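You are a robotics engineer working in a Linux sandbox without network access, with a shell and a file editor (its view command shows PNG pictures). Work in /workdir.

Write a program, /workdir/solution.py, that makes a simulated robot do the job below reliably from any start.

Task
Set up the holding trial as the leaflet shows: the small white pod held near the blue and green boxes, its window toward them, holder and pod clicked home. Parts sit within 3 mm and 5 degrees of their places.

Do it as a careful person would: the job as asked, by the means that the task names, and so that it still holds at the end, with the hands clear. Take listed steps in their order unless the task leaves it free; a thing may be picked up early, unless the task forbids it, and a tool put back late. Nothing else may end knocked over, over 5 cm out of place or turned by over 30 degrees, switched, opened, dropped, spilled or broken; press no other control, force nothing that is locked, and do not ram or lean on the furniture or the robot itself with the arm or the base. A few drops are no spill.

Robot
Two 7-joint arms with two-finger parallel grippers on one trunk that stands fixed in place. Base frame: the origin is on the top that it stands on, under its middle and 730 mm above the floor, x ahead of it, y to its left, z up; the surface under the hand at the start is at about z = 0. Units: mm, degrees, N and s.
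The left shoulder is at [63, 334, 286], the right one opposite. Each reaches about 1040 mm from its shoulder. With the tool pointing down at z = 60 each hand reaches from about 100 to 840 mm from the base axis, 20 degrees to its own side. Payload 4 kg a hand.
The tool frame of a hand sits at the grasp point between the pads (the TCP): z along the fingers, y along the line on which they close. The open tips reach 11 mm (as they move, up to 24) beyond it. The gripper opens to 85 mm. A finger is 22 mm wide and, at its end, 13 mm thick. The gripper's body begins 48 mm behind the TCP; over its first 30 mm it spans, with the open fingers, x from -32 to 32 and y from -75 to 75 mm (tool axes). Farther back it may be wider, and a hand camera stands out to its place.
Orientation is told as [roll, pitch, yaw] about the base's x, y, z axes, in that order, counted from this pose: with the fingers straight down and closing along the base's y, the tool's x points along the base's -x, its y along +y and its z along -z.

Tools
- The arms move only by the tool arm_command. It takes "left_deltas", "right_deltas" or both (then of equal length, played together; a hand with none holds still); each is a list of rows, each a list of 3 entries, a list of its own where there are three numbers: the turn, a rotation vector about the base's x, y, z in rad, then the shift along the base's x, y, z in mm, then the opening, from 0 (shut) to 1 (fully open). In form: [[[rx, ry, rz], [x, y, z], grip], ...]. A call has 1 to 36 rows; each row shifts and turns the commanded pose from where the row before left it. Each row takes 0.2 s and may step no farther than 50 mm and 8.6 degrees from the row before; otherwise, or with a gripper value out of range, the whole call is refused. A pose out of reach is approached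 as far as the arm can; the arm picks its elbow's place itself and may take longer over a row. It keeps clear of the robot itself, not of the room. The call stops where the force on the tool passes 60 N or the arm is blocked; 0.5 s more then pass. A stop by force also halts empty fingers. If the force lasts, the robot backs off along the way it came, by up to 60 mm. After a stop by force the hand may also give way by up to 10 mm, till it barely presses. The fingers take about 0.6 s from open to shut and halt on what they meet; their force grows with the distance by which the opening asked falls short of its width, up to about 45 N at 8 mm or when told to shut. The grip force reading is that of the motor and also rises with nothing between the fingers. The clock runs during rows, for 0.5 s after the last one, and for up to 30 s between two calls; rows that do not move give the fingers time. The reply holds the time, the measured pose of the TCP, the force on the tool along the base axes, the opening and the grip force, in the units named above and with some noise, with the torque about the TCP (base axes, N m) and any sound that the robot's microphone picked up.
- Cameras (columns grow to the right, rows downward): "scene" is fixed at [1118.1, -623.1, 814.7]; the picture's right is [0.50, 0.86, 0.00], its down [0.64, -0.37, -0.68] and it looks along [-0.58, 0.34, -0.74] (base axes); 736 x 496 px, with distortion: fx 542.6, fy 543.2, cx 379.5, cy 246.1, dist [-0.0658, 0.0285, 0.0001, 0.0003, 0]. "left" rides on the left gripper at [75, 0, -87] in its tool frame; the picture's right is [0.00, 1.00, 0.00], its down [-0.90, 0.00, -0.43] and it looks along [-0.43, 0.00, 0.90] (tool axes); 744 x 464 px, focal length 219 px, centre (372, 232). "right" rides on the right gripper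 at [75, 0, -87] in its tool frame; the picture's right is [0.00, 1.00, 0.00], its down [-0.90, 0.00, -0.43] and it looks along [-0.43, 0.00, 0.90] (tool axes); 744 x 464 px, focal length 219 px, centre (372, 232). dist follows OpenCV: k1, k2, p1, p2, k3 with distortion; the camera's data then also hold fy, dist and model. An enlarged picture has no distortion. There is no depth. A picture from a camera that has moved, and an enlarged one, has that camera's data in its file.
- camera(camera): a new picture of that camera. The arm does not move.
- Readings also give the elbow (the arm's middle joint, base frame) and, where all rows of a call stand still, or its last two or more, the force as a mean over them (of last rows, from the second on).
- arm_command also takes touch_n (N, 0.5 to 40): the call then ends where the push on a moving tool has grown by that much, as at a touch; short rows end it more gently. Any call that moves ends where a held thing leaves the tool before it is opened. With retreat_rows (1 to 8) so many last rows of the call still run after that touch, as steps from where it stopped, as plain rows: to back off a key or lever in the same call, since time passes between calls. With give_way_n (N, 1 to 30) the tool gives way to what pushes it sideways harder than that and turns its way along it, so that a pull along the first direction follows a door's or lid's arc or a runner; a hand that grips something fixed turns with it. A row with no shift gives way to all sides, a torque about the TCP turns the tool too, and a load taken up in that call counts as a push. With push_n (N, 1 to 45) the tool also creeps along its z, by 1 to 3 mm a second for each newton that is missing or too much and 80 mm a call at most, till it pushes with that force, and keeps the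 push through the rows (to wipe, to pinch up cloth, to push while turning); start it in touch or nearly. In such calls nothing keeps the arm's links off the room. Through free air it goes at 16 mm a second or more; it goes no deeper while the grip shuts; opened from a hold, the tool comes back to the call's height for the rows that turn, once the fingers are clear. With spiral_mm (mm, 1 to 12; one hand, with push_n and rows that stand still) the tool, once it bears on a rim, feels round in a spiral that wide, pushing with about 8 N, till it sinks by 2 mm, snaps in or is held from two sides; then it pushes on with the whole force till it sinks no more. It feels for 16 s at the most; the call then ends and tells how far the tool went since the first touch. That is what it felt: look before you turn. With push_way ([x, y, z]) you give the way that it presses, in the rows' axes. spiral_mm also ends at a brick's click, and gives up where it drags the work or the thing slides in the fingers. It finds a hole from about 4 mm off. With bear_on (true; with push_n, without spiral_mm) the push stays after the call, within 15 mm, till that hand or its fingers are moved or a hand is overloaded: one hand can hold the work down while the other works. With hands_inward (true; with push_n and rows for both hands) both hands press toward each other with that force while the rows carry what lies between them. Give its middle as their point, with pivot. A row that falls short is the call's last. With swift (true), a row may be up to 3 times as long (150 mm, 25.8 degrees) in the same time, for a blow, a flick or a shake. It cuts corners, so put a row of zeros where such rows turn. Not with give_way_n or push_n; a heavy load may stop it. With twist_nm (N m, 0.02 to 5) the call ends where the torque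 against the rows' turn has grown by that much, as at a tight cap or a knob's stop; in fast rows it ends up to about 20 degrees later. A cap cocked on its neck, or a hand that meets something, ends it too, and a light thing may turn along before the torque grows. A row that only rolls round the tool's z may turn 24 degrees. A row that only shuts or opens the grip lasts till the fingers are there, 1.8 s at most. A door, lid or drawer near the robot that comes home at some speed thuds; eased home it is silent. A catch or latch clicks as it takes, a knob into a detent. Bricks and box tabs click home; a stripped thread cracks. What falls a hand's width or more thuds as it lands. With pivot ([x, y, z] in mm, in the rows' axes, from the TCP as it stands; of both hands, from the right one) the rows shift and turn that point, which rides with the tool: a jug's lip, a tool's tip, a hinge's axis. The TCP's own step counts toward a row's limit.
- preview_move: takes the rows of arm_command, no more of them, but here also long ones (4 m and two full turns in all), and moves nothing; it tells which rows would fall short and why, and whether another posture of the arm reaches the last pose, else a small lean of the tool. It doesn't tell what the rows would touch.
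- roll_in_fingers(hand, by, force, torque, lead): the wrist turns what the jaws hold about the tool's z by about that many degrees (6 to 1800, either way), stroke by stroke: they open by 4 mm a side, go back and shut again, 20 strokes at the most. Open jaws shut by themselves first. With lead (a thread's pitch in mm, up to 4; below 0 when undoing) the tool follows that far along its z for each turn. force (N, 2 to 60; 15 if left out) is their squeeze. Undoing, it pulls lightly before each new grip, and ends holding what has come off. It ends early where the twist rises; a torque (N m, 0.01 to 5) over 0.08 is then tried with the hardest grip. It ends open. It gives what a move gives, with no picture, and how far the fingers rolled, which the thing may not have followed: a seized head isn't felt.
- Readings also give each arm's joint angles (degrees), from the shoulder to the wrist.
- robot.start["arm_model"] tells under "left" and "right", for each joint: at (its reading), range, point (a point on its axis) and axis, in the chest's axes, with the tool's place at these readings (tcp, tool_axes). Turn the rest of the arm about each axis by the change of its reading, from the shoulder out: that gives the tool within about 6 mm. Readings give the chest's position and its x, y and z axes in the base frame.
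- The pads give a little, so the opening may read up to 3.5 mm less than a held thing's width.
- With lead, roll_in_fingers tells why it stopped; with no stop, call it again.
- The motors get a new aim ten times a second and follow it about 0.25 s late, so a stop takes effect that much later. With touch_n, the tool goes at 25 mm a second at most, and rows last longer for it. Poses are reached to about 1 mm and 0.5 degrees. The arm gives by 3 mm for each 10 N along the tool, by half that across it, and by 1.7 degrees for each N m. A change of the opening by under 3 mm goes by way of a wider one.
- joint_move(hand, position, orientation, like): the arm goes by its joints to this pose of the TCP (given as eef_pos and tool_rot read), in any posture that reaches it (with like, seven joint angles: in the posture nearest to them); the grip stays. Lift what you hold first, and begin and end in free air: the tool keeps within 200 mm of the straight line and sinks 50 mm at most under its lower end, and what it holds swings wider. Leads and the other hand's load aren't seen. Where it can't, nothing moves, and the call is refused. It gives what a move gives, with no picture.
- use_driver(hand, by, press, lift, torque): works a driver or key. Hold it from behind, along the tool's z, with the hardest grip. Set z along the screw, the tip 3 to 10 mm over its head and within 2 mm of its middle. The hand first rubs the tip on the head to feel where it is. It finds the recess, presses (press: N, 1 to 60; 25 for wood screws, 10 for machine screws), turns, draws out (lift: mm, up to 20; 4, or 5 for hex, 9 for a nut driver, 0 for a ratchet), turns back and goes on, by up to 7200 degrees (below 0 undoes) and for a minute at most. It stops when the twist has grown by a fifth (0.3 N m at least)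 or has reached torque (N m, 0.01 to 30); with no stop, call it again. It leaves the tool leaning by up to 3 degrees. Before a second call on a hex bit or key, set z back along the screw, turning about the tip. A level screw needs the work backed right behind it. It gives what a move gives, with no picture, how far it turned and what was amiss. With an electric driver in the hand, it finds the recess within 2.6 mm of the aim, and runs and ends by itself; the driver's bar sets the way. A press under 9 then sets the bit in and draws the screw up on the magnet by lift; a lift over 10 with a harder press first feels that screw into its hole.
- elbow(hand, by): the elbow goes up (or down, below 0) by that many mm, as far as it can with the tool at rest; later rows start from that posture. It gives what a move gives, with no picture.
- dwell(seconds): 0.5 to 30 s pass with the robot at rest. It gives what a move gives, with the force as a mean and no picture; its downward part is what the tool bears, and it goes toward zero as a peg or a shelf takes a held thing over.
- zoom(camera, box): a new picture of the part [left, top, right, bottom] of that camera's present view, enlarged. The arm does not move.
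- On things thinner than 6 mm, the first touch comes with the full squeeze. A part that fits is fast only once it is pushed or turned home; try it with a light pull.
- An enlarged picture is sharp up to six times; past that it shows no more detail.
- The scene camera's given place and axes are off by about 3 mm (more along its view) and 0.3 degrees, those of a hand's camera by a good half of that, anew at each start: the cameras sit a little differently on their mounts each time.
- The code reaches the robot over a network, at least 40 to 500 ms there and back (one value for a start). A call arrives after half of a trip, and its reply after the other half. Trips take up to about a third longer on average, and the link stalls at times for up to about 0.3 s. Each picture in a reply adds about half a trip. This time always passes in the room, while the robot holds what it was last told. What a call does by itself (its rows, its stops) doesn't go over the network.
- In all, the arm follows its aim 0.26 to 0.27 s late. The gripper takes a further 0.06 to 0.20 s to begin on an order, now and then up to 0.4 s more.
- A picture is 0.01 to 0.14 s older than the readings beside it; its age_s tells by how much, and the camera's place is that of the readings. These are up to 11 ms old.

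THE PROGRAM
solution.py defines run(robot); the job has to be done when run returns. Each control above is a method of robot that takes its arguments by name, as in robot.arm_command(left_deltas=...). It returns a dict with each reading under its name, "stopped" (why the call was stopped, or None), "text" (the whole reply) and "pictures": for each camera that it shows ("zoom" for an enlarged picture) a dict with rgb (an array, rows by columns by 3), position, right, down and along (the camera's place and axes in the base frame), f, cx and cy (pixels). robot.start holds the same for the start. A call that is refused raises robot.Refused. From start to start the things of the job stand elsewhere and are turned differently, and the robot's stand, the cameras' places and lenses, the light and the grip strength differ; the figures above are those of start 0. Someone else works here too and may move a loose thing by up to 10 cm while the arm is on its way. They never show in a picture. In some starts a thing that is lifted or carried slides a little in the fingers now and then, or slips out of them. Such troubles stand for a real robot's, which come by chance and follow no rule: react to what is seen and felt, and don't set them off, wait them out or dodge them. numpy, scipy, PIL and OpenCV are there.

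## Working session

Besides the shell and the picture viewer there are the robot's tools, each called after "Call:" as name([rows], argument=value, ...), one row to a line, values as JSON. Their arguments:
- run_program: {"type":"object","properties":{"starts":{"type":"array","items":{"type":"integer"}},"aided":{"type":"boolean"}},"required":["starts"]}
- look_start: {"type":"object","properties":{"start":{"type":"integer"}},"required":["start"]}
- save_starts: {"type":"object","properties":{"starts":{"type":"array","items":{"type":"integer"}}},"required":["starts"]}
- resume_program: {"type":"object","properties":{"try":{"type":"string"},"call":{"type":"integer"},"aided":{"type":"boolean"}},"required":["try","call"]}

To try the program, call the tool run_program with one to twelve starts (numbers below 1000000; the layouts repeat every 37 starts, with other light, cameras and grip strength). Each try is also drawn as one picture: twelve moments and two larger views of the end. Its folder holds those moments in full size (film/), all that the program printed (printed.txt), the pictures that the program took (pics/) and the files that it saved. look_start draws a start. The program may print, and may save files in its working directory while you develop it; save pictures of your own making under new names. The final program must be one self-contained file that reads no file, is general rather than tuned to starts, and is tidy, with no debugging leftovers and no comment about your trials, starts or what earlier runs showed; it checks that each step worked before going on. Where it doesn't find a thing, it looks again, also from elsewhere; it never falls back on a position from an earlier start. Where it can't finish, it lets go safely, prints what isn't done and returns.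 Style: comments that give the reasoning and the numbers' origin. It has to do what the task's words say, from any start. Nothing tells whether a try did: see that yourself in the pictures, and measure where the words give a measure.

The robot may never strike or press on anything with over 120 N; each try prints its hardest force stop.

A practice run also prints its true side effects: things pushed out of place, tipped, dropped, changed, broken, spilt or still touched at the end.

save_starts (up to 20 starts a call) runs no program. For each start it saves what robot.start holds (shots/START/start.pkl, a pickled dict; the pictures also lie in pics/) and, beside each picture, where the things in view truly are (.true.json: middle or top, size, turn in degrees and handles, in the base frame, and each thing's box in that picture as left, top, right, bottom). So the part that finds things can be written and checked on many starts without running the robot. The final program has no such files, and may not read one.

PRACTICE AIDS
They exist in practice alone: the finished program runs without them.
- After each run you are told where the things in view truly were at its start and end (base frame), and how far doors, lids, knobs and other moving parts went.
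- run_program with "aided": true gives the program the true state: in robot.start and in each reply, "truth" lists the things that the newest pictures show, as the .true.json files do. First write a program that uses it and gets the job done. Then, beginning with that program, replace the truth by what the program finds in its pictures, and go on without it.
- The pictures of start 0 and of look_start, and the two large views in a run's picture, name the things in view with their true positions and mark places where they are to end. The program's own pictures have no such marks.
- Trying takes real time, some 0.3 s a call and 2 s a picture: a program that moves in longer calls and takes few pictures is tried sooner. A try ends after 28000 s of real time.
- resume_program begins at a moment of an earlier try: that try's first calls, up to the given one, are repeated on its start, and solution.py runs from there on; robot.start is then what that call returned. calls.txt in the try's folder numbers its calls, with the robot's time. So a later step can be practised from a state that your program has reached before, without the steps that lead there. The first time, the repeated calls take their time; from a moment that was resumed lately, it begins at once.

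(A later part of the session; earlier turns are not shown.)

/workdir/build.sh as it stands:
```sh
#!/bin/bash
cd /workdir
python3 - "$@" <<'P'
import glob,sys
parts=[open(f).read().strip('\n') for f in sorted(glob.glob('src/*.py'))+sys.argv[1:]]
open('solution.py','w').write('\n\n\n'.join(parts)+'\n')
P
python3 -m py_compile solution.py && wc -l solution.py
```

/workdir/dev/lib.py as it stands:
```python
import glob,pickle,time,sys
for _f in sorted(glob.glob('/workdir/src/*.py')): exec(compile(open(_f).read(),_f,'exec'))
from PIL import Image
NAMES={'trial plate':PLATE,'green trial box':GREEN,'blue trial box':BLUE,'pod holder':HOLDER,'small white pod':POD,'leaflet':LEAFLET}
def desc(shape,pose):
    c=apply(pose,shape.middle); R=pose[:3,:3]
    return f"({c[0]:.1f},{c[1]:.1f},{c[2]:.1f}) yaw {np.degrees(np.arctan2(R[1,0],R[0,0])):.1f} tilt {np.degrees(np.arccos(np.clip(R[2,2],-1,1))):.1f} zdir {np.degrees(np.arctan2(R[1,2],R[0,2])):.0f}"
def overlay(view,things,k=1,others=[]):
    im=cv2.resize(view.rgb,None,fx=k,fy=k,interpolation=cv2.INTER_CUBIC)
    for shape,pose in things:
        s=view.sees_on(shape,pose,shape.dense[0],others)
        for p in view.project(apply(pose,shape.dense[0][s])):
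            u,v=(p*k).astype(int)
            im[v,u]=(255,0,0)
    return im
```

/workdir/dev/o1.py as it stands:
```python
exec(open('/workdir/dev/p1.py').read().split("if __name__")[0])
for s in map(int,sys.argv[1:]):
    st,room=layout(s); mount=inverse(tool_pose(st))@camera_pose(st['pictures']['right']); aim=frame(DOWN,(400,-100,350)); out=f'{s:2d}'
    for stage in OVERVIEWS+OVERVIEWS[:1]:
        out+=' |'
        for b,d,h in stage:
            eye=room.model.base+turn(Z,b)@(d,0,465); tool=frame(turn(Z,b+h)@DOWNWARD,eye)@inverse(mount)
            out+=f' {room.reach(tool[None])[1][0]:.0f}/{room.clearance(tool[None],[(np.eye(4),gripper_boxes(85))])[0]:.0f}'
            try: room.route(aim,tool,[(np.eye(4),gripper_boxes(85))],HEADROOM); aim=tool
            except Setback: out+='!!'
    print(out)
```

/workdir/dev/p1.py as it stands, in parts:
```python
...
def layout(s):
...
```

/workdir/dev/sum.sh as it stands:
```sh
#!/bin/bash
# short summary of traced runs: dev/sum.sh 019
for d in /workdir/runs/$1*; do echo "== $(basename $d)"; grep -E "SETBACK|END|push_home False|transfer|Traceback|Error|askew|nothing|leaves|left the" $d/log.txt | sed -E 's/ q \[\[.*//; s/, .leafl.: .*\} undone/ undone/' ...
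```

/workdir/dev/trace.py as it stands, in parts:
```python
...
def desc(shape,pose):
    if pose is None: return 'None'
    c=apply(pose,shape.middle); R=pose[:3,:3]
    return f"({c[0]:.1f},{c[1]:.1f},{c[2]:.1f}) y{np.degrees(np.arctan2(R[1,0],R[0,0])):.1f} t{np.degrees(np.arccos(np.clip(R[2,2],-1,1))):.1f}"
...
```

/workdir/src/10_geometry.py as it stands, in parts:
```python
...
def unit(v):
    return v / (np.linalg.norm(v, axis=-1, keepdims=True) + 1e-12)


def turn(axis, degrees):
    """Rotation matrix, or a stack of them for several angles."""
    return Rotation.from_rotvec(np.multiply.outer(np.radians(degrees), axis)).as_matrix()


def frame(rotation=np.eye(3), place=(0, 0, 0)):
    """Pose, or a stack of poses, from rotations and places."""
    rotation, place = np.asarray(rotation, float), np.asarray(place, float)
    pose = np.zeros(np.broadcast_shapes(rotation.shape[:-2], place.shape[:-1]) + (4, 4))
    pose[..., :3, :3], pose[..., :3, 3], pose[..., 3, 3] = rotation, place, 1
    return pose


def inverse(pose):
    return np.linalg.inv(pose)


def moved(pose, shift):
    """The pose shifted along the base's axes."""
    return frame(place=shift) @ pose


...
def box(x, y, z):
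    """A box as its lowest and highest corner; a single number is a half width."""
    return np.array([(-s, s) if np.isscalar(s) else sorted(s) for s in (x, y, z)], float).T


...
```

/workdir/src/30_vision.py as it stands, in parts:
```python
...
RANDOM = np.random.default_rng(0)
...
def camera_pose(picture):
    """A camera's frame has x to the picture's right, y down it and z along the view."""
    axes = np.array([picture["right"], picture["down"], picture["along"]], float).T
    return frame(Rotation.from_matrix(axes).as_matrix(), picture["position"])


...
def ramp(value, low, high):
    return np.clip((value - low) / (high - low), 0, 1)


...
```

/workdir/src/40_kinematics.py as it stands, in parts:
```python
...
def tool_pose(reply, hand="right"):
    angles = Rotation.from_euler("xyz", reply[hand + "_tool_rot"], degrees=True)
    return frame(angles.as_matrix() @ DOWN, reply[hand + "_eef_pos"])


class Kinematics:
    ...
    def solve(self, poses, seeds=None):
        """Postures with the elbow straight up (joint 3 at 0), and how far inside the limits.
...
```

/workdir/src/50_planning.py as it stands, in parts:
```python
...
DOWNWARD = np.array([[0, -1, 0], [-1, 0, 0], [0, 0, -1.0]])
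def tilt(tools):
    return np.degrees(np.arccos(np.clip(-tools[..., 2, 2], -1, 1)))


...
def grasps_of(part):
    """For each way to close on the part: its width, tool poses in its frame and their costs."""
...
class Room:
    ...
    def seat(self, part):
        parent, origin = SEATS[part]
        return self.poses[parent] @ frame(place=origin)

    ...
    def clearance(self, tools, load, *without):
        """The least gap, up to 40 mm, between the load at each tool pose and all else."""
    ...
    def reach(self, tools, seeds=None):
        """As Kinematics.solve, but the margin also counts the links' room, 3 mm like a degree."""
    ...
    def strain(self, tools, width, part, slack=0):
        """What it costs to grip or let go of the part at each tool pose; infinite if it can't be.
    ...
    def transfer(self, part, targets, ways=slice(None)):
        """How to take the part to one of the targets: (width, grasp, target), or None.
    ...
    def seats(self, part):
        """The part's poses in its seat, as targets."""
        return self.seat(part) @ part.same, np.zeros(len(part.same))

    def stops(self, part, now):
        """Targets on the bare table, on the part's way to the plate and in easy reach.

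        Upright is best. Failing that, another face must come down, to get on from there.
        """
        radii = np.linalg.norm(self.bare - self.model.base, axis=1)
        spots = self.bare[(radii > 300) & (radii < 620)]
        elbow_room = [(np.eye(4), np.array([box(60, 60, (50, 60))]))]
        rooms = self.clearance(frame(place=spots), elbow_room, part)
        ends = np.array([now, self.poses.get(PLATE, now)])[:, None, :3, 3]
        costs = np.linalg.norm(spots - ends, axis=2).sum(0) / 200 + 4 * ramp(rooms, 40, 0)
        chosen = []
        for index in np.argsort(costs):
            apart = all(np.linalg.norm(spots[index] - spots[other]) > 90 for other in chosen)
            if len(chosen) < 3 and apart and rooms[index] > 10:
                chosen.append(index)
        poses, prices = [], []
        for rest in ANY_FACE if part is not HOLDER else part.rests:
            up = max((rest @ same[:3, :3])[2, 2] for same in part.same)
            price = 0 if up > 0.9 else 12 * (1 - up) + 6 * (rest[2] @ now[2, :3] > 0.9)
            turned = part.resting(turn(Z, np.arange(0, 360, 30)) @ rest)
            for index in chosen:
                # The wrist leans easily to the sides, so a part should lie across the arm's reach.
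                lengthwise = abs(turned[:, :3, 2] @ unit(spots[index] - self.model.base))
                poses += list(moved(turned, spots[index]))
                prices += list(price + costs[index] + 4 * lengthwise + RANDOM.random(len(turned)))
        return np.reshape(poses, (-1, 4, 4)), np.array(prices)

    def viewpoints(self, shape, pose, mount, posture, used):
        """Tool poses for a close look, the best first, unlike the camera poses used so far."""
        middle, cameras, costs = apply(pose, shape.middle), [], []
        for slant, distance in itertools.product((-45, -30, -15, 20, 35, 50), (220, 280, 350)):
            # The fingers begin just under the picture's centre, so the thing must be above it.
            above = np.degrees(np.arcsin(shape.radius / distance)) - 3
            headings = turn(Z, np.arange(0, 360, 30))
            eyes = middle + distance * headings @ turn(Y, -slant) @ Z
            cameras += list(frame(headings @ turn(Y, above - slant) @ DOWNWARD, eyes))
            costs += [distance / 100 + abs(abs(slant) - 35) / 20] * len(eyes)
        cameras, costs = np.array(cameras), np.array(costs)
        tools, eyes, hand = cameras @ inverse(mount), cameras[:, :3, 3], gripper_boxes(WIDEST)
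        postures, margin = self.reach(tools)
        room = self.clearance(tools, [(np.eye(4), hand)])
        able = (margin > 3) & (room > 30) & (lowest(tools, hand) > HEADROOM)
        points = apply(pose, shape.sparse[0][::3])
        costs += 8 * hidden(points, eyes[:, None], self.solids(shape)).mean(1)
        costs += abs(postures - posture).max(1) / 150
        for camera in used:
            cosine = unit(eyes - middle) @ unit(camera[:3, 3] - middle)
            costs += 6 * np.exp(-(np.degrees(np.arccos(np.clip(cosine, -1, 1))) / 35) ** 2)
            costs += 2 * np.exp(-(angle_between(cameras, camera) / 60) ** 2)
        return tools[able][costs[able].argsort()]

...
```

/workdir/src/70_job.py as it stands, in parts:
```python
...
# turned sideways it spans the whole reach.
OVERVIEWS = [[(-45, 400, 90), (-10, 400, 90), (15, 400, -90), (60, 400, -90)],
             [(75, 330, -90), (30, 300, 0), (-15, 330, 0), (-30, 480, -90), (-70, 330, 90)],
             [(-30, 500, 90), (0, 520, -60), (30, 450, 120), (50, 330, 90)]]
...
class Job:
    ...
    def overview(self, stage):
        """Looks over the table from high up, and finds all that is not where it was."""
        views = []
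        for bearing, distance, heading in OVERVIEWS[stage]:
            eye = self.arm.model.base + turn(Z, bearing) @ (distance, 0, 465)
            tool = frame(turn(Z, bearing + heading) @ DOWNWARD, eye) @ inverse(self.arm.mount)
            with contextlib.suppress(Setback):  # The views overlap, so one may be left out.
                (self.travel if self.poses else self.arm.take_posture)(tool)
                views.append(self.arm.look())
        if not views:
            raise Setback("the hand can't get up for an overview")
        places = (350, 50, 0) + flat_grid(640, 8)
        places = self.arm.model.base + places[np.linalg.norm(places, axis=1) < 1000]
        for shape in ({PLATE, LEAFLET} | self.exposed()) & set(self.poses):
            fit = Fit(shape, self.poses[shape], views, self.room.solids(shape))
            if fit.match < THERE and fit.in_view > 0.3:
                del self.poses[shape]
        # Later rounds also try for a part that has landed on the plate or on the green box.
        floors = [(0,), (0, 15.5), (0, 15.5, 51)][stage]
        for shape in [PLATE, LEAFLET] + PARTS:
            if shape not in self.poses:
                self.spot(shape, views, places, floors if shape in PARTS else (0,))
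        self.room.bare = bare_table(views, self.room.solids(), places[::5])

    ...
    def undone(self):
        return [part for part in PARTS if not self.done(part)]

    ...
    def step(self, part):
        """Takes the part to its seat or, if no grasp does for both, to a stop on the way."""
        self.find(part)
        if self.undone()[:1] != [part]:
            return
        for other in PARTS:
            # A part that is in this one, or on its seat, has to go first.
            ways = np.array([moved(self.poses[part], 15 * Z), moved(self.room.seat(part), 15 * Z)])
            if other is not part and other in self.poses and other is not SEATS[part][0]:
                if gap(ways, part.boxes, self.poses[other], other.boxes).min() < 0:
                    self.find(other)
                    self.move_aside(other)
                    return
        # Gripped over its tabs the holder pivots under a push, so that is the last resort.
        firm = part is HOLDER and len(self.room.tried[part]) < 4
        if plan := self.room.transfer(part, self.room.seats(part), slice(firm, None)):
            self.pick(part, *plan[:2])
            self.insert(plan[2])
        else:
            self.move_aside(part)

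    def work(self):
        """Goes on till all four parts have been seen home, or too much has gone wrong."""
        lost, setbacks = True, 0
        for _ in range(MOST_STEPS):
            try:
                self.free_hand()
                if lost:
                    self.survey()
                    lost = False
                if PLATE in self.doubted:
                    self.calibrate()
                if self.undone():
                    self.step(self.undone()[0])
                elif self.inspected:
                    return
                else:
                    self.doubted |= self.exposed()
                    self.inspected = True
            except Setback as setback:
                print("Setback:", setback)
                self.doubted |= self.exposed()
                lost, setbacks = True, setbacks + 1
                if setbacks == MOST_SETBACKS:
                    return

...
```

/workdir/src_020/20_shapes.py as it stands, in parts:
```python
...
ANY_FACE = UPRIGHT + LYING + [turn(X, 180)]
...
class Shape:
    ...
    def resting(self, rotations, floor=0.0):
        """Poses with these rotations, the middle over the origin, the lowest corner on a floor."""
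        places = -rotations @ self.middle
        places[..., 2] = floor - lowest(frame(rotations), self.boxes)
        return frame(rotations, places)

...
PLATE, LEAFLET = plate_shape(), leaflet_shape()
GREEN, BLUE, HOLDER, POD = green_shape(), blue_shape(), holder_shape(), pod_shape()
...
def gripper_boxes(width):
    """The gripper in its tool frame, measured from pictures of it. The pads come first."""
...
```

```bash
cd /workdir && python3 - <<'E'
def sub(path, old, new, n=1):
    s=open(path).read()
    assert s.count(old)==1, (path, old, s.count(old))
    open(path,'w').write(s.replace(old,new))
s=open('src/50_planning.py').read()
a=s.index('    def stops(self'); b=s.index('    def viewpoints(')
s=s[:a]+'''    def stops(self, part, now):
        """Targets on the bare table, in easy reach on the part's way from here to its place.

        Upright is best. Failing that, another face must come down, to get on from there.
        """
        base, place = self.model.base, self.place(part)
        spots = self.bare[abs(np.linalg.norm(self.bare - base, axis=1) - 460) < 160]
        elbow_room = [(np.eye(4), np.array([box(60, 60, (50, 60))]))]
        rooms = self.clearance(frame(place=spots), elbow_room, part)
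        detours = sum(np.linalg.norm(spots - end[:3, 3], axis=1) for end in (now, place))
        costs, chosen = detours / 200 + 4 * ramp(rooms, 40, 0), []
        for index in np.argsort(costs):
            apart = all(np.linalg.norm(spots[index] - spots[other]) > 90 for other in chosen)
            if len(chosen) < 3 and apart and rooms[index] > 10:
                chosen.append(index)
        poses, prices = [], []
        for rest, index in itertools.product(part.rests if part is HOLDER else ANY_FACE, chosen):
            turned = part.resting(turn(Z, np.arange(0, 360, 30)) @ rest)
            outward = unit(spots[index] - base) @ turned[:, :3, :3]  # In the part's axes.
            up = max((rest @ same[:3, :3])[2, 2] for same in part.same)
            if up > 0.9:
                # If it stands to the arm as it will in its place, one grasp does for both.
                price = 2 - 2 * outward @ unit((place[:3, 3] - base) * (1, 1, 0) @ place[:3, :3])
            else:
                # The wrist leans easily to the sides, so a part should lie across its reach.
                price = 14 - 12 * up + 6 * (rest[2] @ now[2, :3] > 0.9) + 4 * abs(outward[:, 2])
            poses += list(moved(turned, spots[index]))
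            prices += list(price + costs[index] + RANDOM.random(len(turned)))
        return np.reshape(poses, (-1, 4, 4)), np.array(prices)

'''+s[b:]
open('src/50_planning.py','w').write(s)
sub('src/70_job.py','''        if self.undone()[:1] != [part]:
            return
''','''        if PLATE in self.doubted or self.undone()[:1] != [part]:
            return  # The search has shown something else amiss, or this part is home after all.
''')
sub('src/70_job.py','''                del self.poses[shape]
        # Later''','''                del self.poses[shape]
                self.doubted.add(shape)
        # Later''')
sub('src/70_job.py','''                if lost:
''','''                if lost or PLATE not in self.poses:
''')
E
cat > /tmp/o2.py <<'E'
exec(open('/workdir/dev/p1.py').read().split("if __name__")[0])
st,room=layout(1); mount=inverse(tool_pose(st))@camera_pose(st['pictures']['right'])
for h in (-90,-60,0,60,90):
  for d in (300,330,360,400):
    out=f'{h:4d} {d}'
    for b in (40,45,50,55,60,65,70,75):
        eye=room.model.base+turn(Z,b)@(d,0,465); tool=frame(turn(Z,b+h)@DOWNWARD,eye)@inverse(mount)
        out+=f' {b}:{room.reach(tool[None])[1][0]:3.0f}/{room.clearance(tool[None],[(np.eye(4),gripper_boxes(85))])[0]:.0f}'
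    print(out)
E
export OMP_NUM_THREADS=1; python3 /tmp/o2.py & python3 dev/p1.py 9 9 0 3 13 14 18 28 30 31 33; wait
```

```text
 -90 300 40: 16/40 45:  7/40 50: -1/40 55:-10/12 60:-19/-16 65:-29/-44 70:-33/-68 75:-33/-72
 -90 330 40: 19/40 45: 11/40 50:  3/40 55: -5/29 60:-15/-1 65:-24/-24 70:-33/-39 75:-33/-51
 -90 360 40: 22/40 45: 14/40 50:  6/40 55: -2/40 60:-11/23 65:-20/6 70:-30/-9 75:-33/-21
 -90 400 40: 23/40 45: 18/40 50: 10/40 55:  1/40 60: -7/40 65:-16/40 70:-26/31 75:-33/19
 -60 300 40:  8/40 45:  1/40 50: -6/33 55:-12/7 60:-16/0 65:-17/2 70:-16/2 75:-20/-1
 -60 330 40: 13/40 45:  5/40 50: -3/40 55:-11/22 60:-19/-5 65:-25/-24 70:-25/-24 75:-24/-27
 -60 360 40: 18/40 45: 10/40 50:  2/40 55: -7/37 60:-16/10 65:-25/-21 70:-33/-50 75:-33/-53
 -60 400 40: 22/40 45: 15/40 50:  7/40 55: -2/40 60:-11/30 65:-19/-1 70:-29/-32 75:-33/-63
   0 300 40: 20/40 45: 20/40 50: 20/40 55: 20/40 60: 20/40 65: 20/40 70: 19/40 75: 14/38
   0 330 40: 22/40 45: 22/40 50: 22/40 55: 22/40 60: 22/40 65: 22/40 70: 19/40 75: 14/38
   0 360 40: 25/40 45: 25/40 50: 25/40 55: 25/40 60: 25/40 65: 24/40 70: 19/40 75: 14/39
   0 400 40: 29/40 45: 29/40 50: 29/40 55: 29/40 60: 28/40 65: 21/40 70: 15/40 75:  8/40
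  60 300 40: 31/40 45: 31/40 50: 31/40 55: 31/40 60: 31/40 65: 31/40 70: 31/40 75: 31/40
  60 330 40: 31/40 45: 31/40 50: 31/40 55: 31/40 60: 31/40 65: 31/40 70: 31/40 75: 31/40
  60 360 40: 31/40 45: 31/40 50: 31/40 55: 31/40 60: 31/40 65: 31/40 70: 31/40 75: 31/40
  60 400 40: 31/40 45: 31/40 50: 31/40 55: 31/40 60: 31/40 65: 31/40 70: 31/40 75: 31/40
  90 300 40: 23/40 45: 23/40 50: 23/40 55: 23/40 60: 23/40 65: 23/40 70: 23/40 75: 23/40
  90 330 40: 24/40 45: 24/40 50: 24/40 55: 24/40 60: 24/40 65: 24/40 70: 24/40 75: 24/40
  90 360 40: 23/40 45: 23/40 50: 23/40 55: 23/40 60: 23/40 65: 23/40 70: 23/40 75: 23/40
  90 400 40: 23/40 45: 23/40 50: 23/40 55: 23/40 60: 23/40 65: 23/40 70: 23/40 75: 23/40
 9 | g w56 40>40 z31 h44 | b w50 20>20 z35 h78 | h STOP w35 30>30 z79 h100 STOP w45 0>0 z71 h35 w45 20>20 z70 h70 | p w38 10>10 z41 h175 9s
 9 | g w56 40>40 z31 h44 | b w50 20>20 z35 h78 | h STOP w35 30>30 z79 h100 STOP w45 0>0 z71 h35 w45 60>60 z83 h100 | p w38 10>10 z41 h175 9s
 0 | g w56 0>0 z17 h44 | b w50 0>0 z31 h78 | h STOP w35 40>50 z70 h48 w45 0>0 z71 h70 | p STOP w28 0>0 z28 h55 w28 30>60 z53 h175 7s
 3 | g w56 0>0 z17 h45 | b w50 0>0 z31 h78 | h w45 0>0 z71 h70 | p STOP w38 30>60 z41 h100 w38 0>0 z28 h175 7s
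13 | g w56 10>10 z21 h44 | b w50 0>0 z31 h78 | h STOP w45 20>20 z80 h70 STOP w45 30>60 z70 h52 w45 0>0 z71 h70 | p w38 0>0 z28 h175 8s
14 | g w56 0>0 z17 h44 | b w44 0>0 z31 h78 | h STOP w35 20>20 z81 h35 w45 0>0 z71 h70 | p w38 0>0 z28 h175 6s
18 | g w56 0>0 z17 h44 | b w50 0>0 z31 h78 | h STOP w35 30>60 z68 h43 w45 0>0 z71 h70 | p w38 0>0 z28 h175 6s
28 | g w28 20>20 z39 h44 | b w50 0>0 z31 h78 | h STOP w35 30>60 z79 h48 w45 0>0 z71 h70 | p w38 0>0 z28 h175 6s
30 | g w56 10>10 z21 h44 | b w50 0>0 z31 h78 | h w45 0>0 z71 h70 | p STOP w28 0>0 z18 h55 w28 30>60 z53 h182 7s
31 | g w28 10>10 z37 h44 | b w50 10>10 z35 h78 | h STOP w45 0>0 z80 h35 w45 50>40 z79 h73 | p w38 0>0 z28 h175 6s
33 | g w56 0>0 z17 h44 | b w44 10>10 z36 h78 | h STOP w45 30>60 z72 h77 w45 0>0 z71 h70 | p w38 0>0 z28 h175 6s
```

```bash
cd /workdir && sed -i 's/(15, 400, -90), (60, 400, -90)\]/(15, 400, -90), (50, 400, -90)]/; s/\[(75, 330, -90), (30, 300, 0)/[(65, 330, 75), (30, 300, 0)/' src/70_job.py && cat > /tmp/s9.py <<'E'
exec(open('/workdir/dev/p1.py').read().split("if __name__")[0])
st,room=layout(9)
room.poses[GREEN]=room.seat(GREEN); room.poses[BLUE]=room.seat(BLUE); p0=room.poses[HOLDER]
for rep in range(4):
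  room.poses[HOLDER]=p0
  for k in range(4):
    p=room.transfer(HOLDER,room.seats(HOLDER),slice(1,None))
    if p: print('seat',tilt(p[2]@p[1]),np.round(room.model.solve(np.array([room.poses[HOLDER]@p[1],p[2]@p[1]]))[0])); break
    p=room.transfer(HOLDER,room.stops(HOLDER,room.poses[HOLDER])); print(p[0],desc(HOLDER,p[2])); room.poses[HOLDER]=p[2]
w,g,c=grasps_of(HOLDER)[1]
s=room.strain(room.seat(HOLDER)@g,w,HOLDER)+c
for i in np.argsort(s)[:60:6]: print(round(s[i],1),round(tilt(room.seat(HOLDER)@g[i])),np.round(room.model.solve((room.seat(HOLDER)@g[i])[None])[0]))
E
export OMP_NUM_THREADS=1; python3 /tmp/s9.py & python3 dev/o1.py 0 9 14; wait
```

```text
 0 | 23/40 23/40 23/40 10/40 | 29/40 20/40 22/40 19/40 23/40 | 18/40 35/40 5/40 24/40 | 23/40 23/40 23/40 10/40
 9 | 23/40 23/40 23/40 10/40 | 29/40 20/40 22/40 19/40 24/40 | 18/40 36/40 6/40 24/40 | 23/40 23/40 23/40 10/40
14 | 10/40 9/40 8/40 8/40 | 8/40 8/40 8/40 8/40 11/40 | 9/40 8/40 5/40 8/40 | 10/40 9/40 8/40 8/40
35.0 (180.0,40.0,56.5) yaw -150.0 tilt 0.0 zdir 0
45.0 (240.0,-60.0,56.5) yaw 120.0 tilt 0.0 zdir 0
seat 19.999999999999975 [[ 71.  31.   0. 117.  20.  48.  33.]
 [ 50.  17.   0. 141.  20.  40.  23.]]
35.0 (180.0,40.0,56.5) yaw -150.0 tilt 0.0 zdir 0
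45.0 (180.0,20.0,56.5) yaw 150.0 tilt 0.0 zdir 0
seat 60.00000000000001 [[ 28.  51.   0. 111. -52.  70. -16.]
 [-55.  46.   0. 141. -38.  54.   5.]]
35.0 (180.0,40.0,56.5) yaw -150.0 tilt 0.0 zdir 0
45.0 (240.0,-60.0,56.5) yaw 120.0 tilt 0.0 zdir 0
seat 19.999999999999975 [[ 71.  31.   0. 117.  20.  48.  33.]
 [ 50.  17.   0. 141.  20.  40.  23.]]
35.0 (180.0,40.0,56.5) yaw -150.0 tilt 0.0 zdir 0
45.0 (240.0,-60.0,56.5) yaw 120.0 tilt 0.0 zdir 0
seat 19.999999999999975 [[ 71.  31.   0. 117.  20.  48.  33.]
 [ 50.  17.   0. 141.  20.  40.  23.]]
5.0 30 [[ 57.  24.   0. 135.  22.  48.  15.]]
5.3 20 [[ 50.  16.   0. 140.  20.  41.  23.]]
5.6 20 [[ 50.  16.   0. 140.  19.  42.  23.]]
5.8 20 [[ 51.  18.   0. 139.  19.  41.  22.]]
5.9 30 [[ 57.  23.   0. 134.  21.  51.  16.]]
6.2 40 [[ 61.  32.   0. 129.  21.  58.  11.]]
6.4 40 [[ 62.  34.   0. 128.  22.  56.  10.]]
6.5 20 [[ 52.  16.   0. 138.  18.  43.  23.]]
6.7 20 [[ 50.  15.   0. 139.  19.  43.  24.]]
6.8 40 [[ 62.  31.   0. 128.  21.  59.  11.]]
```

```bash
cd /workdir && ./build.sh dev/trace.py && python3 -m pyflakes solution.py 2>&1 | head
```

```text
1752 solution.py
python3.13: No module named pyflakes
```

Call:
run_program(starts=[3,9,14,28,31,32,13,4,6,7,10,11], aided=true)

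```text
start 3: the program ran to its end; ended at 688 s after 305 calls; force stops 0; side effects: none; picture: runs/021_start3/film.png
truly, at the start (base frame, mm): green trial box middle [716.0, -490.0, 21.0], turned 24.0 degrees; blue trial box middle [633.0, -598.0, 31.0], turned -29.0 degrees; pod holder middle [392.0, -352.0, 57.0], turned 128.0 degrees; small white pod middle [465.0, -226.0, 14.0], turned -114.0 degrees; leaflet middle [338.0, -558.0, 133.0], turned 138.0 degrees; trial plate middle [590.0, -357.0, 17.0], turned 135.0 degrees; parts mat middle [381.0, -189.0, 2.0], turned 138.0 degrees
truly, at the end (base frame, mm): green trial box middle [615.0, -382.0, 30.0], turned 135.0 degrees; blue trial box middle [607.0, -374.0, 74.0], turned -45.0 degrees; pod holder middle [544.0, -311.0, 73.0], turned 135.0 degrees; small white pod middle [545.0, -312.0, 122.0], turned 135.0 degrees; parts mat middle [381.0, -189.0, 2.0], turned 138.0 degrees; trial plate middle [590.0, -357.0, 17.0], turned 135.0 degrees; leaflet middle [338.0, -558.0, 133.0], turned 138.0 degrees

start 9: the program ran to its end; ended at 1353 s after 588 calls; force stops 0; side effects: none; picture: runs/021_start9/film.png
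truly, at the start (base frame, mm): green trial box middle [323.0, -515.0, 21.0], turned 105.0 degrees; blue trial box middle [202.0, -537.0, 31.0], turned 73.0 degrees; pod holder middle [85.0, -191.0, 57.0], turned -68.0 degrees; small white pod middle [350.0, -171.0, 30.0], turned 122.0 degrees; parts mat middle [200.0, -80.0, 2.0], turned 90.0 degrees; trial plate middle [215.0, -320.0, 17.0], turned 90.0 degrees
truly, at the end (base frame, mm): green trial box middle [215.0, -356.0, 30.0], turned 90.0 degrees; blue trial box middle [215.0, -343.0, 74.0], turned 90.0 degrees; pod holder middle [215.0, -254.0, 74.0], turned 90.0 degrees; small white pod middle [215.0, -254.0, 123.0], turned 90.0 degrees; trial plate middle [215.0, -320.0, 17.0], turned 90.0 degrees; parts mat middle [200.0, -80.0, 2.0], turned 90.0 degrees; leaflet middle [-132.0, -263.0, 133.0], turned 90.0 degrees
Setback: the holder has slid too far in the fingers
Setback: the holder can't be made out in the hand

start 14: the program ran to its end; ended at 509 s after 257 calls; force stops 0; side effects: none; picture: runs/021_start14/film.png
truly, at the start (base frame, mm): green trial box middle [686.0, -430.0, 21.0], turned 166.0 degrees; blue trial box middle [558.0, -506.0, 31.0], turned 94.0 degrees; pod holder middle [186.0, -262.0, 57.0], turned -62.0 degrees; small white pod middle [587.0, -145.0, 30.0], turned 125.0 degrees; leaflet middle [296.0, -530.0, 133.0], turned 132.0 degrees; trial plate middle [520.0, -286.0, 17.0], turned 135.0 degrees; parts mat middle [339.0, -127.0, 2.0], turned 135.0 degrees
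truly, at the end (base frame, mm): green trial box middle [545.0, -312.0, 30.0], turned 135.0 degrees; blue trial box middle [536.0, -303.0, 74.0], turned -45.0 degrees; pod holder middle [473.0, -239.0, 73.0], turned 135.0 degrees; small white pod middle [473.0, -239.0, 123.0], turned 135.0 degrees; trial plate middle [520.0, -286.0, 17.0], turned 135.0 degrees; parts mat middle [339.0, -127.0, 2.0], turned 135.0 degrees; leaflet middle [296.0, -530.0, 133.0], turned 132.0 degrees

start 28: the program ran to its end; ended at 609 s after 286 calls; force stops 0; side effects: none; picture: runs/021_start28/film.png
truly, at the start (base frame, mm): green trial box middle [866.0, -494.0, 21.0], turned 65.0 degrees; blue trial box middle [697.0, -626.0, 31.0], turned 60.0 degrees; pod holder middle [496.0, -367.0, 17.0], turned 119.0 degrees; small white pod middle [519.0, -193.0, 34.0], turned 4.0 degrees; leaflet middle [360.0, -568.0, 133.0], turned 140.0 degrees; parts mat middle [523.0, -231.0, 2.0], turned 111.0 degrees; trial plate middle [661.0, -428.0, 17.0], turned 135.0 degrees
truly, at the end (base frame, mm): green trial box middle [687.0, -454.0, 30.0], turned 135.0 degrees; blue trial box middle [678.0, -445.0, 74.0], turned -45.0 degrees; pod holder middle [613.0, -380.0, 73.0], turned 134.0 degrees; small white pod middle [613.0, -380.0, 122.0], turned 135.0 degrees; parts mat middle [523.0, -231.0, 2.0], turned 111.0 degrees; trial plate middle [661.0, -428.0, 17.0], turned 135.0 degrees; leaflet middle [360.0, -568.0, 133.0], turned 140.0 degrees
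Setback: the green box is not squarely between the fingers

start 31: the program ran to its end; ended at 565 s after 265 calls; force stops 0; side effects: none; picture: runs/021_start31/film.png
truly, at the start (base frame, mm): green trial box middle [794.0, -452.0, 21.0], turned 66.0 degrees; blue trial box middle [703.0, -614.0, 31.0], turned 44.0 degrees; pod holder middle [421.0, -281.0, 21.0], turned -131.0 degrees; small white pod middle [484.0, -126.0, 34.0], turned -19.0 degrees; leaflet middle [339.0, -521.0, 133.0], turned 134.0 degrees; trial plate middle [590.0, -357.0, 17.0], turned 135.0 degrees; parts mat middle [386.0, -152.0, 2.0], turned 133.0 degrees
truly, at the end (base frame, mm): green trial box middle [615.0, -383.0, 30.0], turned 135.0 degrees; blue trial box middle [606.0, -374.0, 74.0], turned -45.0 degrees; pod holder middle [544.0, -310.0, 73.0], turned 135.0 degrees; small white pod middle [545.0, -311.0, 122.0], turned 135.0 degrees; trial plate middle [590.0, -357.0, 17.0], turned 135.0 degrees; leaflet middle [339.0, -521.0, 133.0], turned 134.0 degrees; parts mat middle [386.0, -152.0, 2.0], turned 133.0 degrees

start 32: the program ran to its end; ended at 1413 s after 626 calls; force stops 0; side effects: none; picture: runs/021_start32/film.png
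truly, at the start (base frame, mm): green trial box middle [677.0, -512.0, 21.0], turned -52.0 degrees; blue trial box middle [440.0, -437.0, 31.0], turned -42.0 degrees; pod holder middle [192.0, -240.0, 61.0], turned 170.0 degrees; small white pod middle [284.0, 14.0, 30.0], turned -107.0 degrees; leaflet middle [326.0, -545.0, 133.0], turned 136.0 degrees; trial plate middle [520.0, -286.0, 17.0], turned 135.0 degrees; parts mat middle [283.0, -181.0, 2.0], turned 132.0 degrees
truly, at the end (base frame, mm): green trial box middle [545.0, -312.0, 30.0], turned 135.0 degrees; blue trial box middle [536.0, -303.0, 74.0], turned 135.0 degrees; pod holder middle [473.0, -239.0, 73.0], turned 135.0 degrees; small white pod middle [473.0, -240.0, 122.0], turned 135.0 degrees; trial plate middle [520.0, -286.0, 17.0], turned 135.0 degrees; parts mat middle [283.0, -181.0, 2.0], turned 132.0 degrees; leaflet middle [326.0, -545.0, 133.0], turned 136.0 degrees
Setback: stopped in row 18 (right hand): the held thing left the tool; the commanded pose is now the measured one
Setback: the fingers met something on their way round the pod
Setback: stopped in row 36 (right hand): the held thing left the tool; the commanded pose is now the measured one

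start 13: the program ran to its end; ended at 1369 s after 648 calls; force stops 0; side effects: none; picture: runs/021_start13/film.png
truly, at the start (base frame, mm): green trial box middle [782.0, -539.0, 21.0], turned -65.0 degrees; blue trial box middle [623.0, -600.0, 31.0], turned 67.0 degrees; pod holder middle [272.0, -333.0, 17.0], turned 118.0 degrees; small white pod middle [268.0, -174.0, 34.0], turned 132.0 degrees; leaflet middle [362.0, -587.0, 133.0], turned 134.0 degrees; parts mat middle [266.0, -170.0, 2.0], turned 132.0 degrees; trial plate middle [520.0, -286.0, 17.0], turned 135.0 degrees
truly, at the end (base frame, mm): green trial box middle [545.0, -312.0, 30.0], turned 135.0 degrees; blue trial box middle [536.0, -304.0, 74.0], turned 135.0 degrees; pod holder middle [272.0, -333.0, 17.0], turned 118.0 degrees; small white pod middle [268.0, -174.0, 34.0], turned 132.0 degrees; parts mat middle [266.0, -170.0, 2.0], turned 132.0 degrees; trial plate middle [520.0, -286.0, 17.0], turned 135.0 degrees; leaflet middle [362.0, -587.0, 133.0], turned 134.0 degrees
Setback: the holder can't be gripped where it is
Setback: the holder can't be gripped where it is
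Setback: the holder can't be gripped where it is
Setback: the holder can't be gripped where it is
Setback: the holder can't be gripped where it is
Setback: the holder can't be gripped where it is
Setback: the holder can't be gripped where it is
Setback: the holder can't be gripped where it is
Setback: the holder can't be gripped where it is
Setback: the holder can't be gripped where it is
Setback: the holder can't be gripped where it is
Setback: the holder can't be gripped where it is
Not done: the blue box is not home in the green box.
Not done: the holder is not home in the plate.
Not done: the pod is not home in the holder.

start 4: the program ran to its end; ended at 499 s after 229 calls; force stops 0; side effects: none; picture: runs/021_start4/film.png
truly, at the start (base frame, mm): green trial box middle [795.0, -460.0, 21.0], turned 137.0 degrees; blue trial box middle [563.0, -480.0, 31.0], turned 37.0 degrees; pod holder middle [324.0, -211.0, 61.0], turned -151.0 degrees; small white pod middle [638.0, -239.0, 30.0], turned 173.0 degrees; leaflet middle [313.0, -556.0, 133.0], turned 136.0 degrees; trial plate middle [590.0, -357.0, 17.0], turned 135.0 degrees; parts mat middle [362.0, -212.0, 2.0], turned 143.0 degrees
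truly, at the end (base frame, mm): green trial box middle [616.0, -383.0, 30.0], turned 135.0 degrees; blue trial box middle [607.0, -375.0, 74.0], turned 135.0 degrees; pod holder middle [544.0, -310.0, 73.0], turned 135.0 degrees; small white pod middle [545.0, -311.0, 123.0], turned 135.0 degrees; trial plate middle [590.0, -357.0, 17.0], turned 135.0 degrees; parts mat middle [362.0, -212.0, 2.0], turned 143.0 degrees; leaflet middle [313.0, -556.0, 133.0], turned 136.0 degrees

start 6: the program ran to its end; ended at 510 s after 231 calls; force stops 0; side effects: none; picture: runs/021_start6/film.png
truly, at the start (base frame, mm): green trial box middle [758.0, -346.0, 21.0], turned -150.0 degrees; blue trial box middle [457.0, -412.0, 31.0], turned -12.0 degrees; pod holder middle [310.0, -293.0, 61.0], turned 40.0 degrees; small white pod middle [320.0, -174.0, 34.0], turned 64.0 degrees; leaflet middle [285.0, -534.0, 133.0], turned 135.0 degrees; parts mat middle [336.0, -192.0, 2.0], turned 136.0 degrees; trial plate middle [520.0, -286.0, 17.0], turned 135.0 degrees
truly, at the end (base frame, mm): green trial box middle [545.0, -312.0, 30.0], turned 135.0 degrees; blue trial box middle [537.0, -304.0, 74.0], turned 135.0 degrees; pod holder middle [473.0, -239.0, 73.0], turned 135.0 degrees; small white pod middle [474.0, -240.0, 122.0], turned 135.0 degrees; trial plate middle [520.0, -286.0, 17.0], turned 135.0 degrees; parts mat middle [336.0, -192.0, 2.0], turned 136.0 degrees; leaflet middle [285.0, -534.0, 133.0], turned 135.0 degrees

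start 7: the program ran to its end; ended at 518 s after 229 calls; force stops 0; side effects: none; picture: runs/021_start7/film.png
truly, at the start (base frame, mm): green trial box middle [760.0, -511.0, 21.0], turned 52.0 degrees; blue trial box middle [591.0, -684.0, 31.0], turned 83.0 degrees; pod holder middle [342.0, -291.0, 61.0], turned -161.0 degrees; small white pod middle [536.0, -159.0, 30.0], turned 165.0 degrees; leaflet middle [316.0, -547.0, 133.0], turned 130.0 degrees; parts mat middle [366.0, -219.0, 2.0], turned 134.0 degrees; trial plate middle [590.0, -357.0, 17.0], turned 135.0 degrees
truly, at the end (base frame, mm): green trial box middle [616.0, -383.0, 30.0], turned 135.0 degrees; blue trial box middle [607.0, -375.0, 74.0], turned -45.0 degrees; pod holder middle [544.0, -310.0, 73.0], turned 135.0 degrees; small white pod middle [544.0, -310.0, 122.0], turned 136.0 degrees; trial plate middle [590.0, -357.0, 17.0], turned 135.0 degrees; parts mat middle [366.0, -219.0, 2.0], turned 134.0 degrees; leaflet middle [316.0, -547.0, 133.0], turned 130.0 degrees

start 10: the program ran to its end; ended at 628 s after 310 calls; force stops 0; side effects: none; picture: runs/021_start10/film.png
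truly, at the start (base frame, mm): green trial box middle [816.0, -534.0, 21.0], turned 163.0 degrees; blue trial box middle [610.0, -612.0, 31.0], turned 105.0 degrees; pod holder middle [462.0, -223.0, 61.0], turned -92.0 degrees; small white pod middle [619.0, -216.0, 30.0], turned -144.0 degrees; leaflet middle [330.0, -500.0, 133.0], turned 144.0 degrees; parts mat middle [453.0, -194.0, 2.0], turned 122.0 degrees; trial plate middle [590.0, -357.0, 17.0], turned 135.0 degrees
truly, at the end (base frame, mm): green trial box middle [616.0, -383.0, 30.0], turned 135.0 degrees; blue trial box middle [607.0, -375.0, 74.0], turned 135.0 degrees; pod holder middle [544.0, -310.0, 73.0], turned 135.0 degrees; small white pod middle [545.0, -310.0, 122.0], turned 135.0 degrees; trial plate middle [590.0, -357.0, 17.0], turned 135.0 degrees; parts mat middle [453.0, -194.0, 2.0], turned 122.0 degrees; leaflet middle [330.0, -500.0, 133.0], turned 144.0 degrees

start 11: the program ran to its end; ended at 664 s after 311 calls; force stops 0; side effects: none; picture: runs/021_start11/film.png
truly, at the start (base frame, mm): green trial box middle [784.0, -648.0, 21.0], turned 138.0 degrees; blue trial box middle [665.0, -560.0, 31.0], turned 116.0 degrees; pod holder middle [398.0, -313.0, 57.0], turned -120.0 degrees; small white pod middle [503.0, -71.0, 34.0], turned -112.0 degrees; leaflet middle [378.0, -553.0, 133.0], turned 145.0 degrees; parts mat middle [462.0, -148.0, 2.0], turned 132.0 degrees
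truly, at the end (base frame, mm): green trial box middle [616.0, -382.0, 30.0], turned 135.0 degrees; blue trial box middle [608.0, -373.0, 74.0], turned -45.0 degrees; pod holder middle [544.0, -311.0, 73.0], turned 135.0 degrees; small white pod middle [544.0, -311.0, 122.0], turned 135.0 degrees; trial plate middle [590.0, -357.0, 17.0], turned 135.0 degrees; leaflet middle [378.0, -553.0, 133.0], turned 145.0 degrees; parts mat middle [462.0, -148.0, 2.0], turned 132.0 degrees
```

```bash
cd /workdir; dev/sum.sh 021 200 | grep -v "END" | cut -c1-190 | awk '/== /{n=0} {n++; if(n<22) print}'; grep -h "push_home" runs/021*/log.txt | grep "snapped True" | cut -c1-120
```

```text
== 021_start10
 202.3 c77   transfer w56 tilt 10->10 tip [10.  0. 19.] to (615.8,-382.7,30.0) y134.9 t0.0
 277.2 c116   transfer w44 tilt 0->0 tip [ 0.  0. 31.] to (606.6,-374.4,74.2) y-45.1 t0.3
 347.9 c154   transfer w45 tilt 0->0 tip [ 0.  0. 71.] to (543.4,-310.2,72.5) y134.9 t0.0
 438.9 c203   transfer w38 tilt 0->1 tip [-10.   0.  28.] to (545.1,-310.9,122.1) y135.1 t0.8
 535.4 c257   transfer w38 tilt 2->1 tip [-10.  -0.  28.] to (545.1,-310.9,122.1) y135.1 t0.8
== 021_start11
  39.9 c13   search green box nothing 4 keys T(784, -648, 21) y138 t0
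 196.9 c71   transfer w56 tilt 20->20 tip [-11.   0.  20.] to (615.8,-382.7,30.1) y135.0 t0.0
 271.9 c110   transfer w50 tilt 0->0 tip [ 0.  0. 31.] to (607.3,-373.5,74.3) y135.0 t0.1
 347.1 c150   transfer w45 tilt 0->0 tip [ 0.  0. 71.] to (543.3,-310.4,72.6) y135.0 t0.0
 449.0 c201   transfer w38 tilt 0->0 tip [-10.  -0.  28.] to (544.3,-311.4,122.3) y134.9 t0.4
 565.5 c257   transfer w38 tilt 0->0 tip [-10.   0.  28.] to (544.3,-311.4,122.3) y134.9 t0.4
== 021_start13
  42.1 c13   search pod nothing 7 keys T(268, -174, 34) y132 t0
 154.4 c49   transfer w56 tilt 10->10 tip [ 0.  0. 21.] to (545.1,-311.9,30.0) y135.2 t0.0
 238.8 c87   transfer w50 tilt 1->1 tip [ 0.  0. 31.] to (535.8,-303.4,74.0) y135.2 t0.7
 313.0 c125   transfer: none 1 1s
 313.0 c125   transfer: none 180 0s
 313.0 c125 !! SETBACK in move_aside : the holder can't be gripped where it is
 422.4 c173   transfer: none 1 0s
 422.4 c173   transfer: none 180 0s
 422.4 c173 !! SETBACK in move_aside : the holder can't be gripped where it is
 515.1 c220   transfer: none 1 0s
 515.1 c220   transfer: none 180 0s
 515.1 c220 !! SETBACK in move_aside : the holder can't be gripped where it is
 608.2 c268   transfer: none 1 0s
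 608.2 c268   transfer: none 180 0s
 608.2 c268 !! SETBACK in move_aside : the holder can't be gripped where it is
 702.2 c315   transfer: none 1 0s
 702.2 c315   transfer: none 180 0s
 702.2 c315 !! SETBACK in move_aside : the holder can't be gripped where it is
 797.4 c362   transfer: none 1 0s
 797.4 c362   transfer: none 180 0s
== 021_start14
 132.4 c46   transfer w56 tilt 0->0 tip [ 0.  0. 17.] to (545.1,-312.0,30.1) y134.9 t0.0
 202.2 c83   transfer w44 tilt 0->0 tip [ 0.  0. 31.] to (536.5,-303.2,74.4) y-45.1 t0.3
 279.2 c123   transfer: none 1 1s
 279.2 c123   transfer w35 tilt 20->20 tip [ 0. 11. 81.] to (185.8,-56.1,56.5) y-120.0 t0.0
 308.7 c137 !! SETBACK in check_grip : the holder is not squarely between the fingers
 332.5 c152   transfer w45 tilt 0->0 tip [ 0.  0. 71.] to (472.7,-239.5,72.6) y134.9 t0.0
 414.2 c202   transfer w38 tilt 0->0 tip [-10.  -0.  28.] to (473.3,-239.7,122.1) y134.8 t0.3
== 021_start28
 150.0 c52   transfer w28 tilt 20->20 tip [-28. -10.  39.] to (686.3,-453.3,30.0) y134.9 t0.0
 174.6 c62 !! SETBACK in check_grip : the green box is not squarely between the fingers
 259.3 c102   transfer w28 tilt 20->20 tip [-28. -10.  39.] to (686.3,-453.3,30.0) y134.9 t0.0
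 335.9 c140   transfer w50 tilt 0->0 tip [ 0.  0. 31.] to (678.1,-445.0,74.1) y135.0 t0.1
 407.9 c178   transfer w45 tilt 28->60 tip [ 0.  0. 69.] to (614.1,-380.7,72.5) y134.9 t0.0
 503.1 c229   transfer w38 tilt 0->1 tip [-10.  -0.  28.] to (614.0,-380.5,122.1) y134.8 t0.8
== 021_start3
 149.0 c47   transfer w56 tilt 0->0 tip [ 0.  0. 17.] to (615.8,-382.4,30.1) y135.0 t0.0
 231.5 c86   transfer w50 tilt 0->1 tip [ 0.  0. 31.] to (607.0,-373.3,74.2) y134.9 t0.7
 298.8 c122   transfer w45 tilt 0->0 tip [ 0.  0. 71.] to (543.3,-310.0,72.5) y135.0 t0.0
 383.9 c171   transfer: none 1 2s
 383.9 c171   transfer w38 tilt 0->0 tip [ 0.  0. 28.] to (298.0,-48.1,14.0) y150.0 t90.0
 458.5 c206   search pod v[37, 38] m0.45 e197 iv1.1 (305.5,-49.4,22.0) y-29.4 t119.7 T(300, -48, 14) y-30 t90 rival m0.44 e188 {'askew': True} 20s
 491.7 c213   transfer: none 1 1s
 491.7 c213   transfer w38 tilt 29->60 tip [-5. -0. 20.] to (282.0,47.9,30.0) y180.0 t0.0
 578.3 c248   transfer w38 tilt 0->1 tip [-10.  -0.  28.] to (544.9,-311.2,121.9) y135.0 t0.8
== 021_start31
 141.3 c47   transfer w28 tilt 11->10 tip [-28.  -0.  37.] to (615.8,-382.5,30.0) y135.0 t0.0
 222.1 c87   transfer w50 tilt 10->10 tip [ 0.  1. 35.] to (607.0,-374.2,74.2) y-45.2 t0.3
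 295.4 c125   transfer: none 1 2s
 295.4 c125   transfer w35 tilt 24->60 tip [ 0.  3. 79.] to (250.1,40.0,56.5) y90.0 t0.0
 375.6 c158   transfer w45 tilt 1->0 tip [ 0.  0. 71.] to (543.3,-310.1,72.4) y135.0 t0.0
 456.3 c207   transfer w38 tilt 0->1 tip [-10.  -0.  28.] to (544.4,-310.5,122.0) y135.0 t0.6
== 021_start32
 131.7 c46   transfer w56 tilt 0->0 tip [ 0.  0. 17.] to (544.9,-311.9,30.0) y134.9 t0.1
 225.8 c86   transfer w50 tilt 0->0 tip [ 0.  0. 31.] to (536.2,-302.8,74.1) y-45.0 t0.5
 298.6 c125   transfer w45 tilt 20->20 tip [ 4.  0. 70.] to (472.5,-239.4,72.5) y134.9 t0.1
 381.9 c175   transfer w38 tilt 0->0 tip [-10.   0.  28.] to (472.9,-239.7,122.0) y135.1 t0.3
 405.0 c188     arm_command {} heard thud stopped in row 18 : the held thing left the tool; the comm [346.4, -60.0, 226.7] w 0.0 
 411.1 c188 !! SETBACK in carry : stopped in row 18 (right hand): the held thing left the tool; the commanded pose is now the measured one
 536.6 c250   transfer: none 1 0s
 536.6 c250   transfer w28 tilt 1->0 tip [ 0.  4. 28.] to (282.0,7.8,19.0) y60.0 t90.0
 623.2 c289   transfer: none 1 1s
 623.2 c289   transfer w28 tilt 0->0 tip [ 0.  4. 28.] to (282.0,7.8,19.0) y-120.0 t90.0
 649.4 c298 !! SETBACK in pick : the fingers met something on their way round the pod
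 795.3 c364   transfer: none 1 0s
 795.3 c364   transfer w28 tilt 0->0 tip [ 0.  4. 28.] to (282.0,47.8,19.0) y60.0 t90.0
 881.4 c401   transfer: none 1 0s
 881.4 c401   transfer w28 tilt 1->0 tip [ 0.  4. 28.] to (282.0,47.8,19.0) y60.0 t90.0
 961.6 c438   transfer: none 1 0s
 961.6 c438   transfer w28 tilt 1->0 tip [ 0.  4. 28.] to (282.0,47.8,19.0) y60.0 t90.0
1064.6 c481   transfer: none 1 0s
1064.6 c481   transfer w28 tilt 1->0 tip [ 0.  4. 28.] to (282.0,47.8,19.0) y-120.0 t90.0
1105.3 c496     arm_command {} heard None stopped in row 36 : the held thing left the tool; the comm [279.8, 48.7, 64.6] w 0.2 
== 021_start4
 145.9 c47   transfer w56 tilt 10->10 tip [-0.  0. 21.] to (615.7,-382.6,30.1) y134.9 t0.0
 223.6 c85   transfer w50 tilt 0->0 tip [ 0.  0. 31.] to (607.2,-374.5,74.2) y-45.2 t0.2
 294.1 c123   transfer w45 tilt 0->0 tip [ 0.  0. 71.] to (543.4,-310.0,72.6) y134.9 t0.0
 387.9 c174   transfer w38 tilt 0->1 tip [-10.   0.  28.] to (543.2,-310.3,122.1) y134.8 t0.5
== 021_start6
 141.2 c46   transfer w56 tilt 1->0 tip [ 0.  0. 17.] to (545.2,-312.0,30.0) y135.1 t0.1
 223.7 c86   transfer w50 tilt 0->0 tip [ 0.  0. 31.] to (536.4,-303.2,74.2) y-45.1 t0.2
 306.7 c125   transfer w45 tilt 0->0 tip [ 0.  0. 71.] to (472.6,-239.6,72.5) y135.1 t0.1
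 398.0 c175   transfer w38 tilt 0->0 tip [-10.  -0.  28.] to (473.6,-240.1,122.1) y135.1 t0.3
== 021_start7
 146.8 c45   transfer w56 tilt 10->10 tip [ 0.  0. 21.] to (615.8,-382.6,30.1) y135.1 t0.0
 231.1 c83   transfer w44 tilt 0->0 tip [ 0.  0. 31.] to (606.9,-374.7,73.9) y135.1 t0.4
 315.5 c123   transfer w45 tilt 0->0 tip [ 0.  0. 71.] to (543.3,-310.2,72.5) y135.1 t0.0
 406.5 c173   transfer w38 tilt 0->0 tip [-10.  -0.  28.] to (543.7,-310.7,121.9) y135.2 t0.1
== 021_start9
 265.6 c99   transfer w56 tilt 40->40 tip [ 5.  0. 31.] to (215.0,-356.0,30.0) y89.9 t0.1
 339.5 c136   transfer w50 tilt 20->20 tip [ 0. -2. 35.] to (214.6,-344.4,74.1) y90.0 t0.0
 411.5 c174   transfer: none 1 1s
 411.5 c174   transfer w35 tilt 30->30 tip [ 0. 11. 79.] to (321.9,48.0,56.5) y120.0 t0.0
 485.7 c208   transfer w45 tilt 60->60 tip [-5.  0. 83.] to (215.1,-253.5,72.5) y89.9 t0.1
 551.3 c232   push_home False snapped False err place [19.3  2.9] F [-0.2, 0.6, 0.4]
 561.6 c238 !! SETBACK in insert : the holder has slid too far in the fingers
 821.1 c348   transfer w45 tilt 60->60 tip [-5.  0. 83.] to (215.1,-253.5,72.5) y89.9 t0.1
 881.8 c373 !! SETBACK in measure_hold : the holder can't be made out in the hand
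1134.5 c483   transfer w45 tilt 20->20 tip [-4.  0. 70.] to (215.1,-253.5,72.5) y89.9 t0.1
1226.5 c531   transfer w38 tilt 10->10 tip [-8. -0. 41.] to (214.9,-255.3,122.4) y89.7 t0.1
 413.8 c187   push_home True snapped True err place [0.8 0.5] F [-0.6, -2.1, -1.1]
 493.6 c231   push_home True snapped True err place [1.8 1.2] F [-2.5, 2.3, 0.6]
 583.7 c283   push_home True snapped True err place [1.6 0.9] F [-1.0, -1.4, 0.1]
 421.1 c184   push_home True snapped True err place [1.8 0.5] F [0.4, 0.5, -2.4]
 521.4 c231   push_home True snapped True err place [1.4 0.4] F [2.4, -1.8, 0.4]
 618.2 c284   push_home True snapped True err place [0.9 1.5] F [-0.9, 0.9, 0.6]
 388.4 c185   push_home True snapped True err place [1.  0.3] F [0.1, 1.8, -2.8]
 466.0 c230   push_home True snapped True err place [1.5 0.6] F [0.0, 0.4, -2.4]
 472.3 c212   push_home True snapped True err place [0.3 0.8] F [1.7, -3.4, 0.2]
 563.6 c258   push_home True snapped True err place [1.6 0.8] F [1.3, -0.6, 0.6]
 358.2 c156   push_home True snapped True err place [1.4 0.4] F [-2.6, -0.2, 1.2]
 641.3 c277   push_home True snapped True err place [1.4 0.9] F [1.3, 0.3, -0.4]
 430.7 c191   push_home True snapped True err place [0.9 0.1] F [0.5, -2.0, 0.4]
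 518.8 c237   push_home True snapped True err place [1.2 0.7] F [0.5, -0.9, 0.7]
 351.5 c158   push_home True snapped True err place [0.7 0.4] F [2.6, 0.3, -3.8]
1361.7 c597   push_home True snapped True err place [0.5 0. ] F [0.1, 0.7, 0.9]
 357.7 c157   push_home True snapped True err place [0.7 0.4] F [3.6, -0.2, -2.7]
 445.8 c201   push_home True snapped True err place [0.3 0.3] F [0.3, 0.0, -1.9]
 369.0 c158   push_home True snapped True err place [0.8 0.2] F [0.4, 0.2, -2.3]
 454.9 c202   push_home True snapped True err place [1.2 0.5] F [-3.9, -0.7, 0.7]
 374.4 c156   push_home True snapped True err place [0.2 0.1] F [1.0, -0.3, 0.1]
 465.4 c201   push_home True snapped True err place [0.7 0.5] F [-1.1, 0.6, 0.5]
1195.4 c515   push_home True snapped True err place [1.5 0.3] F [0.5, 0.1, -3.3]
1296.9 c560   push_home True snapped True err place [1.  0.4] F [-0.3, -0.7, 0.0]
```

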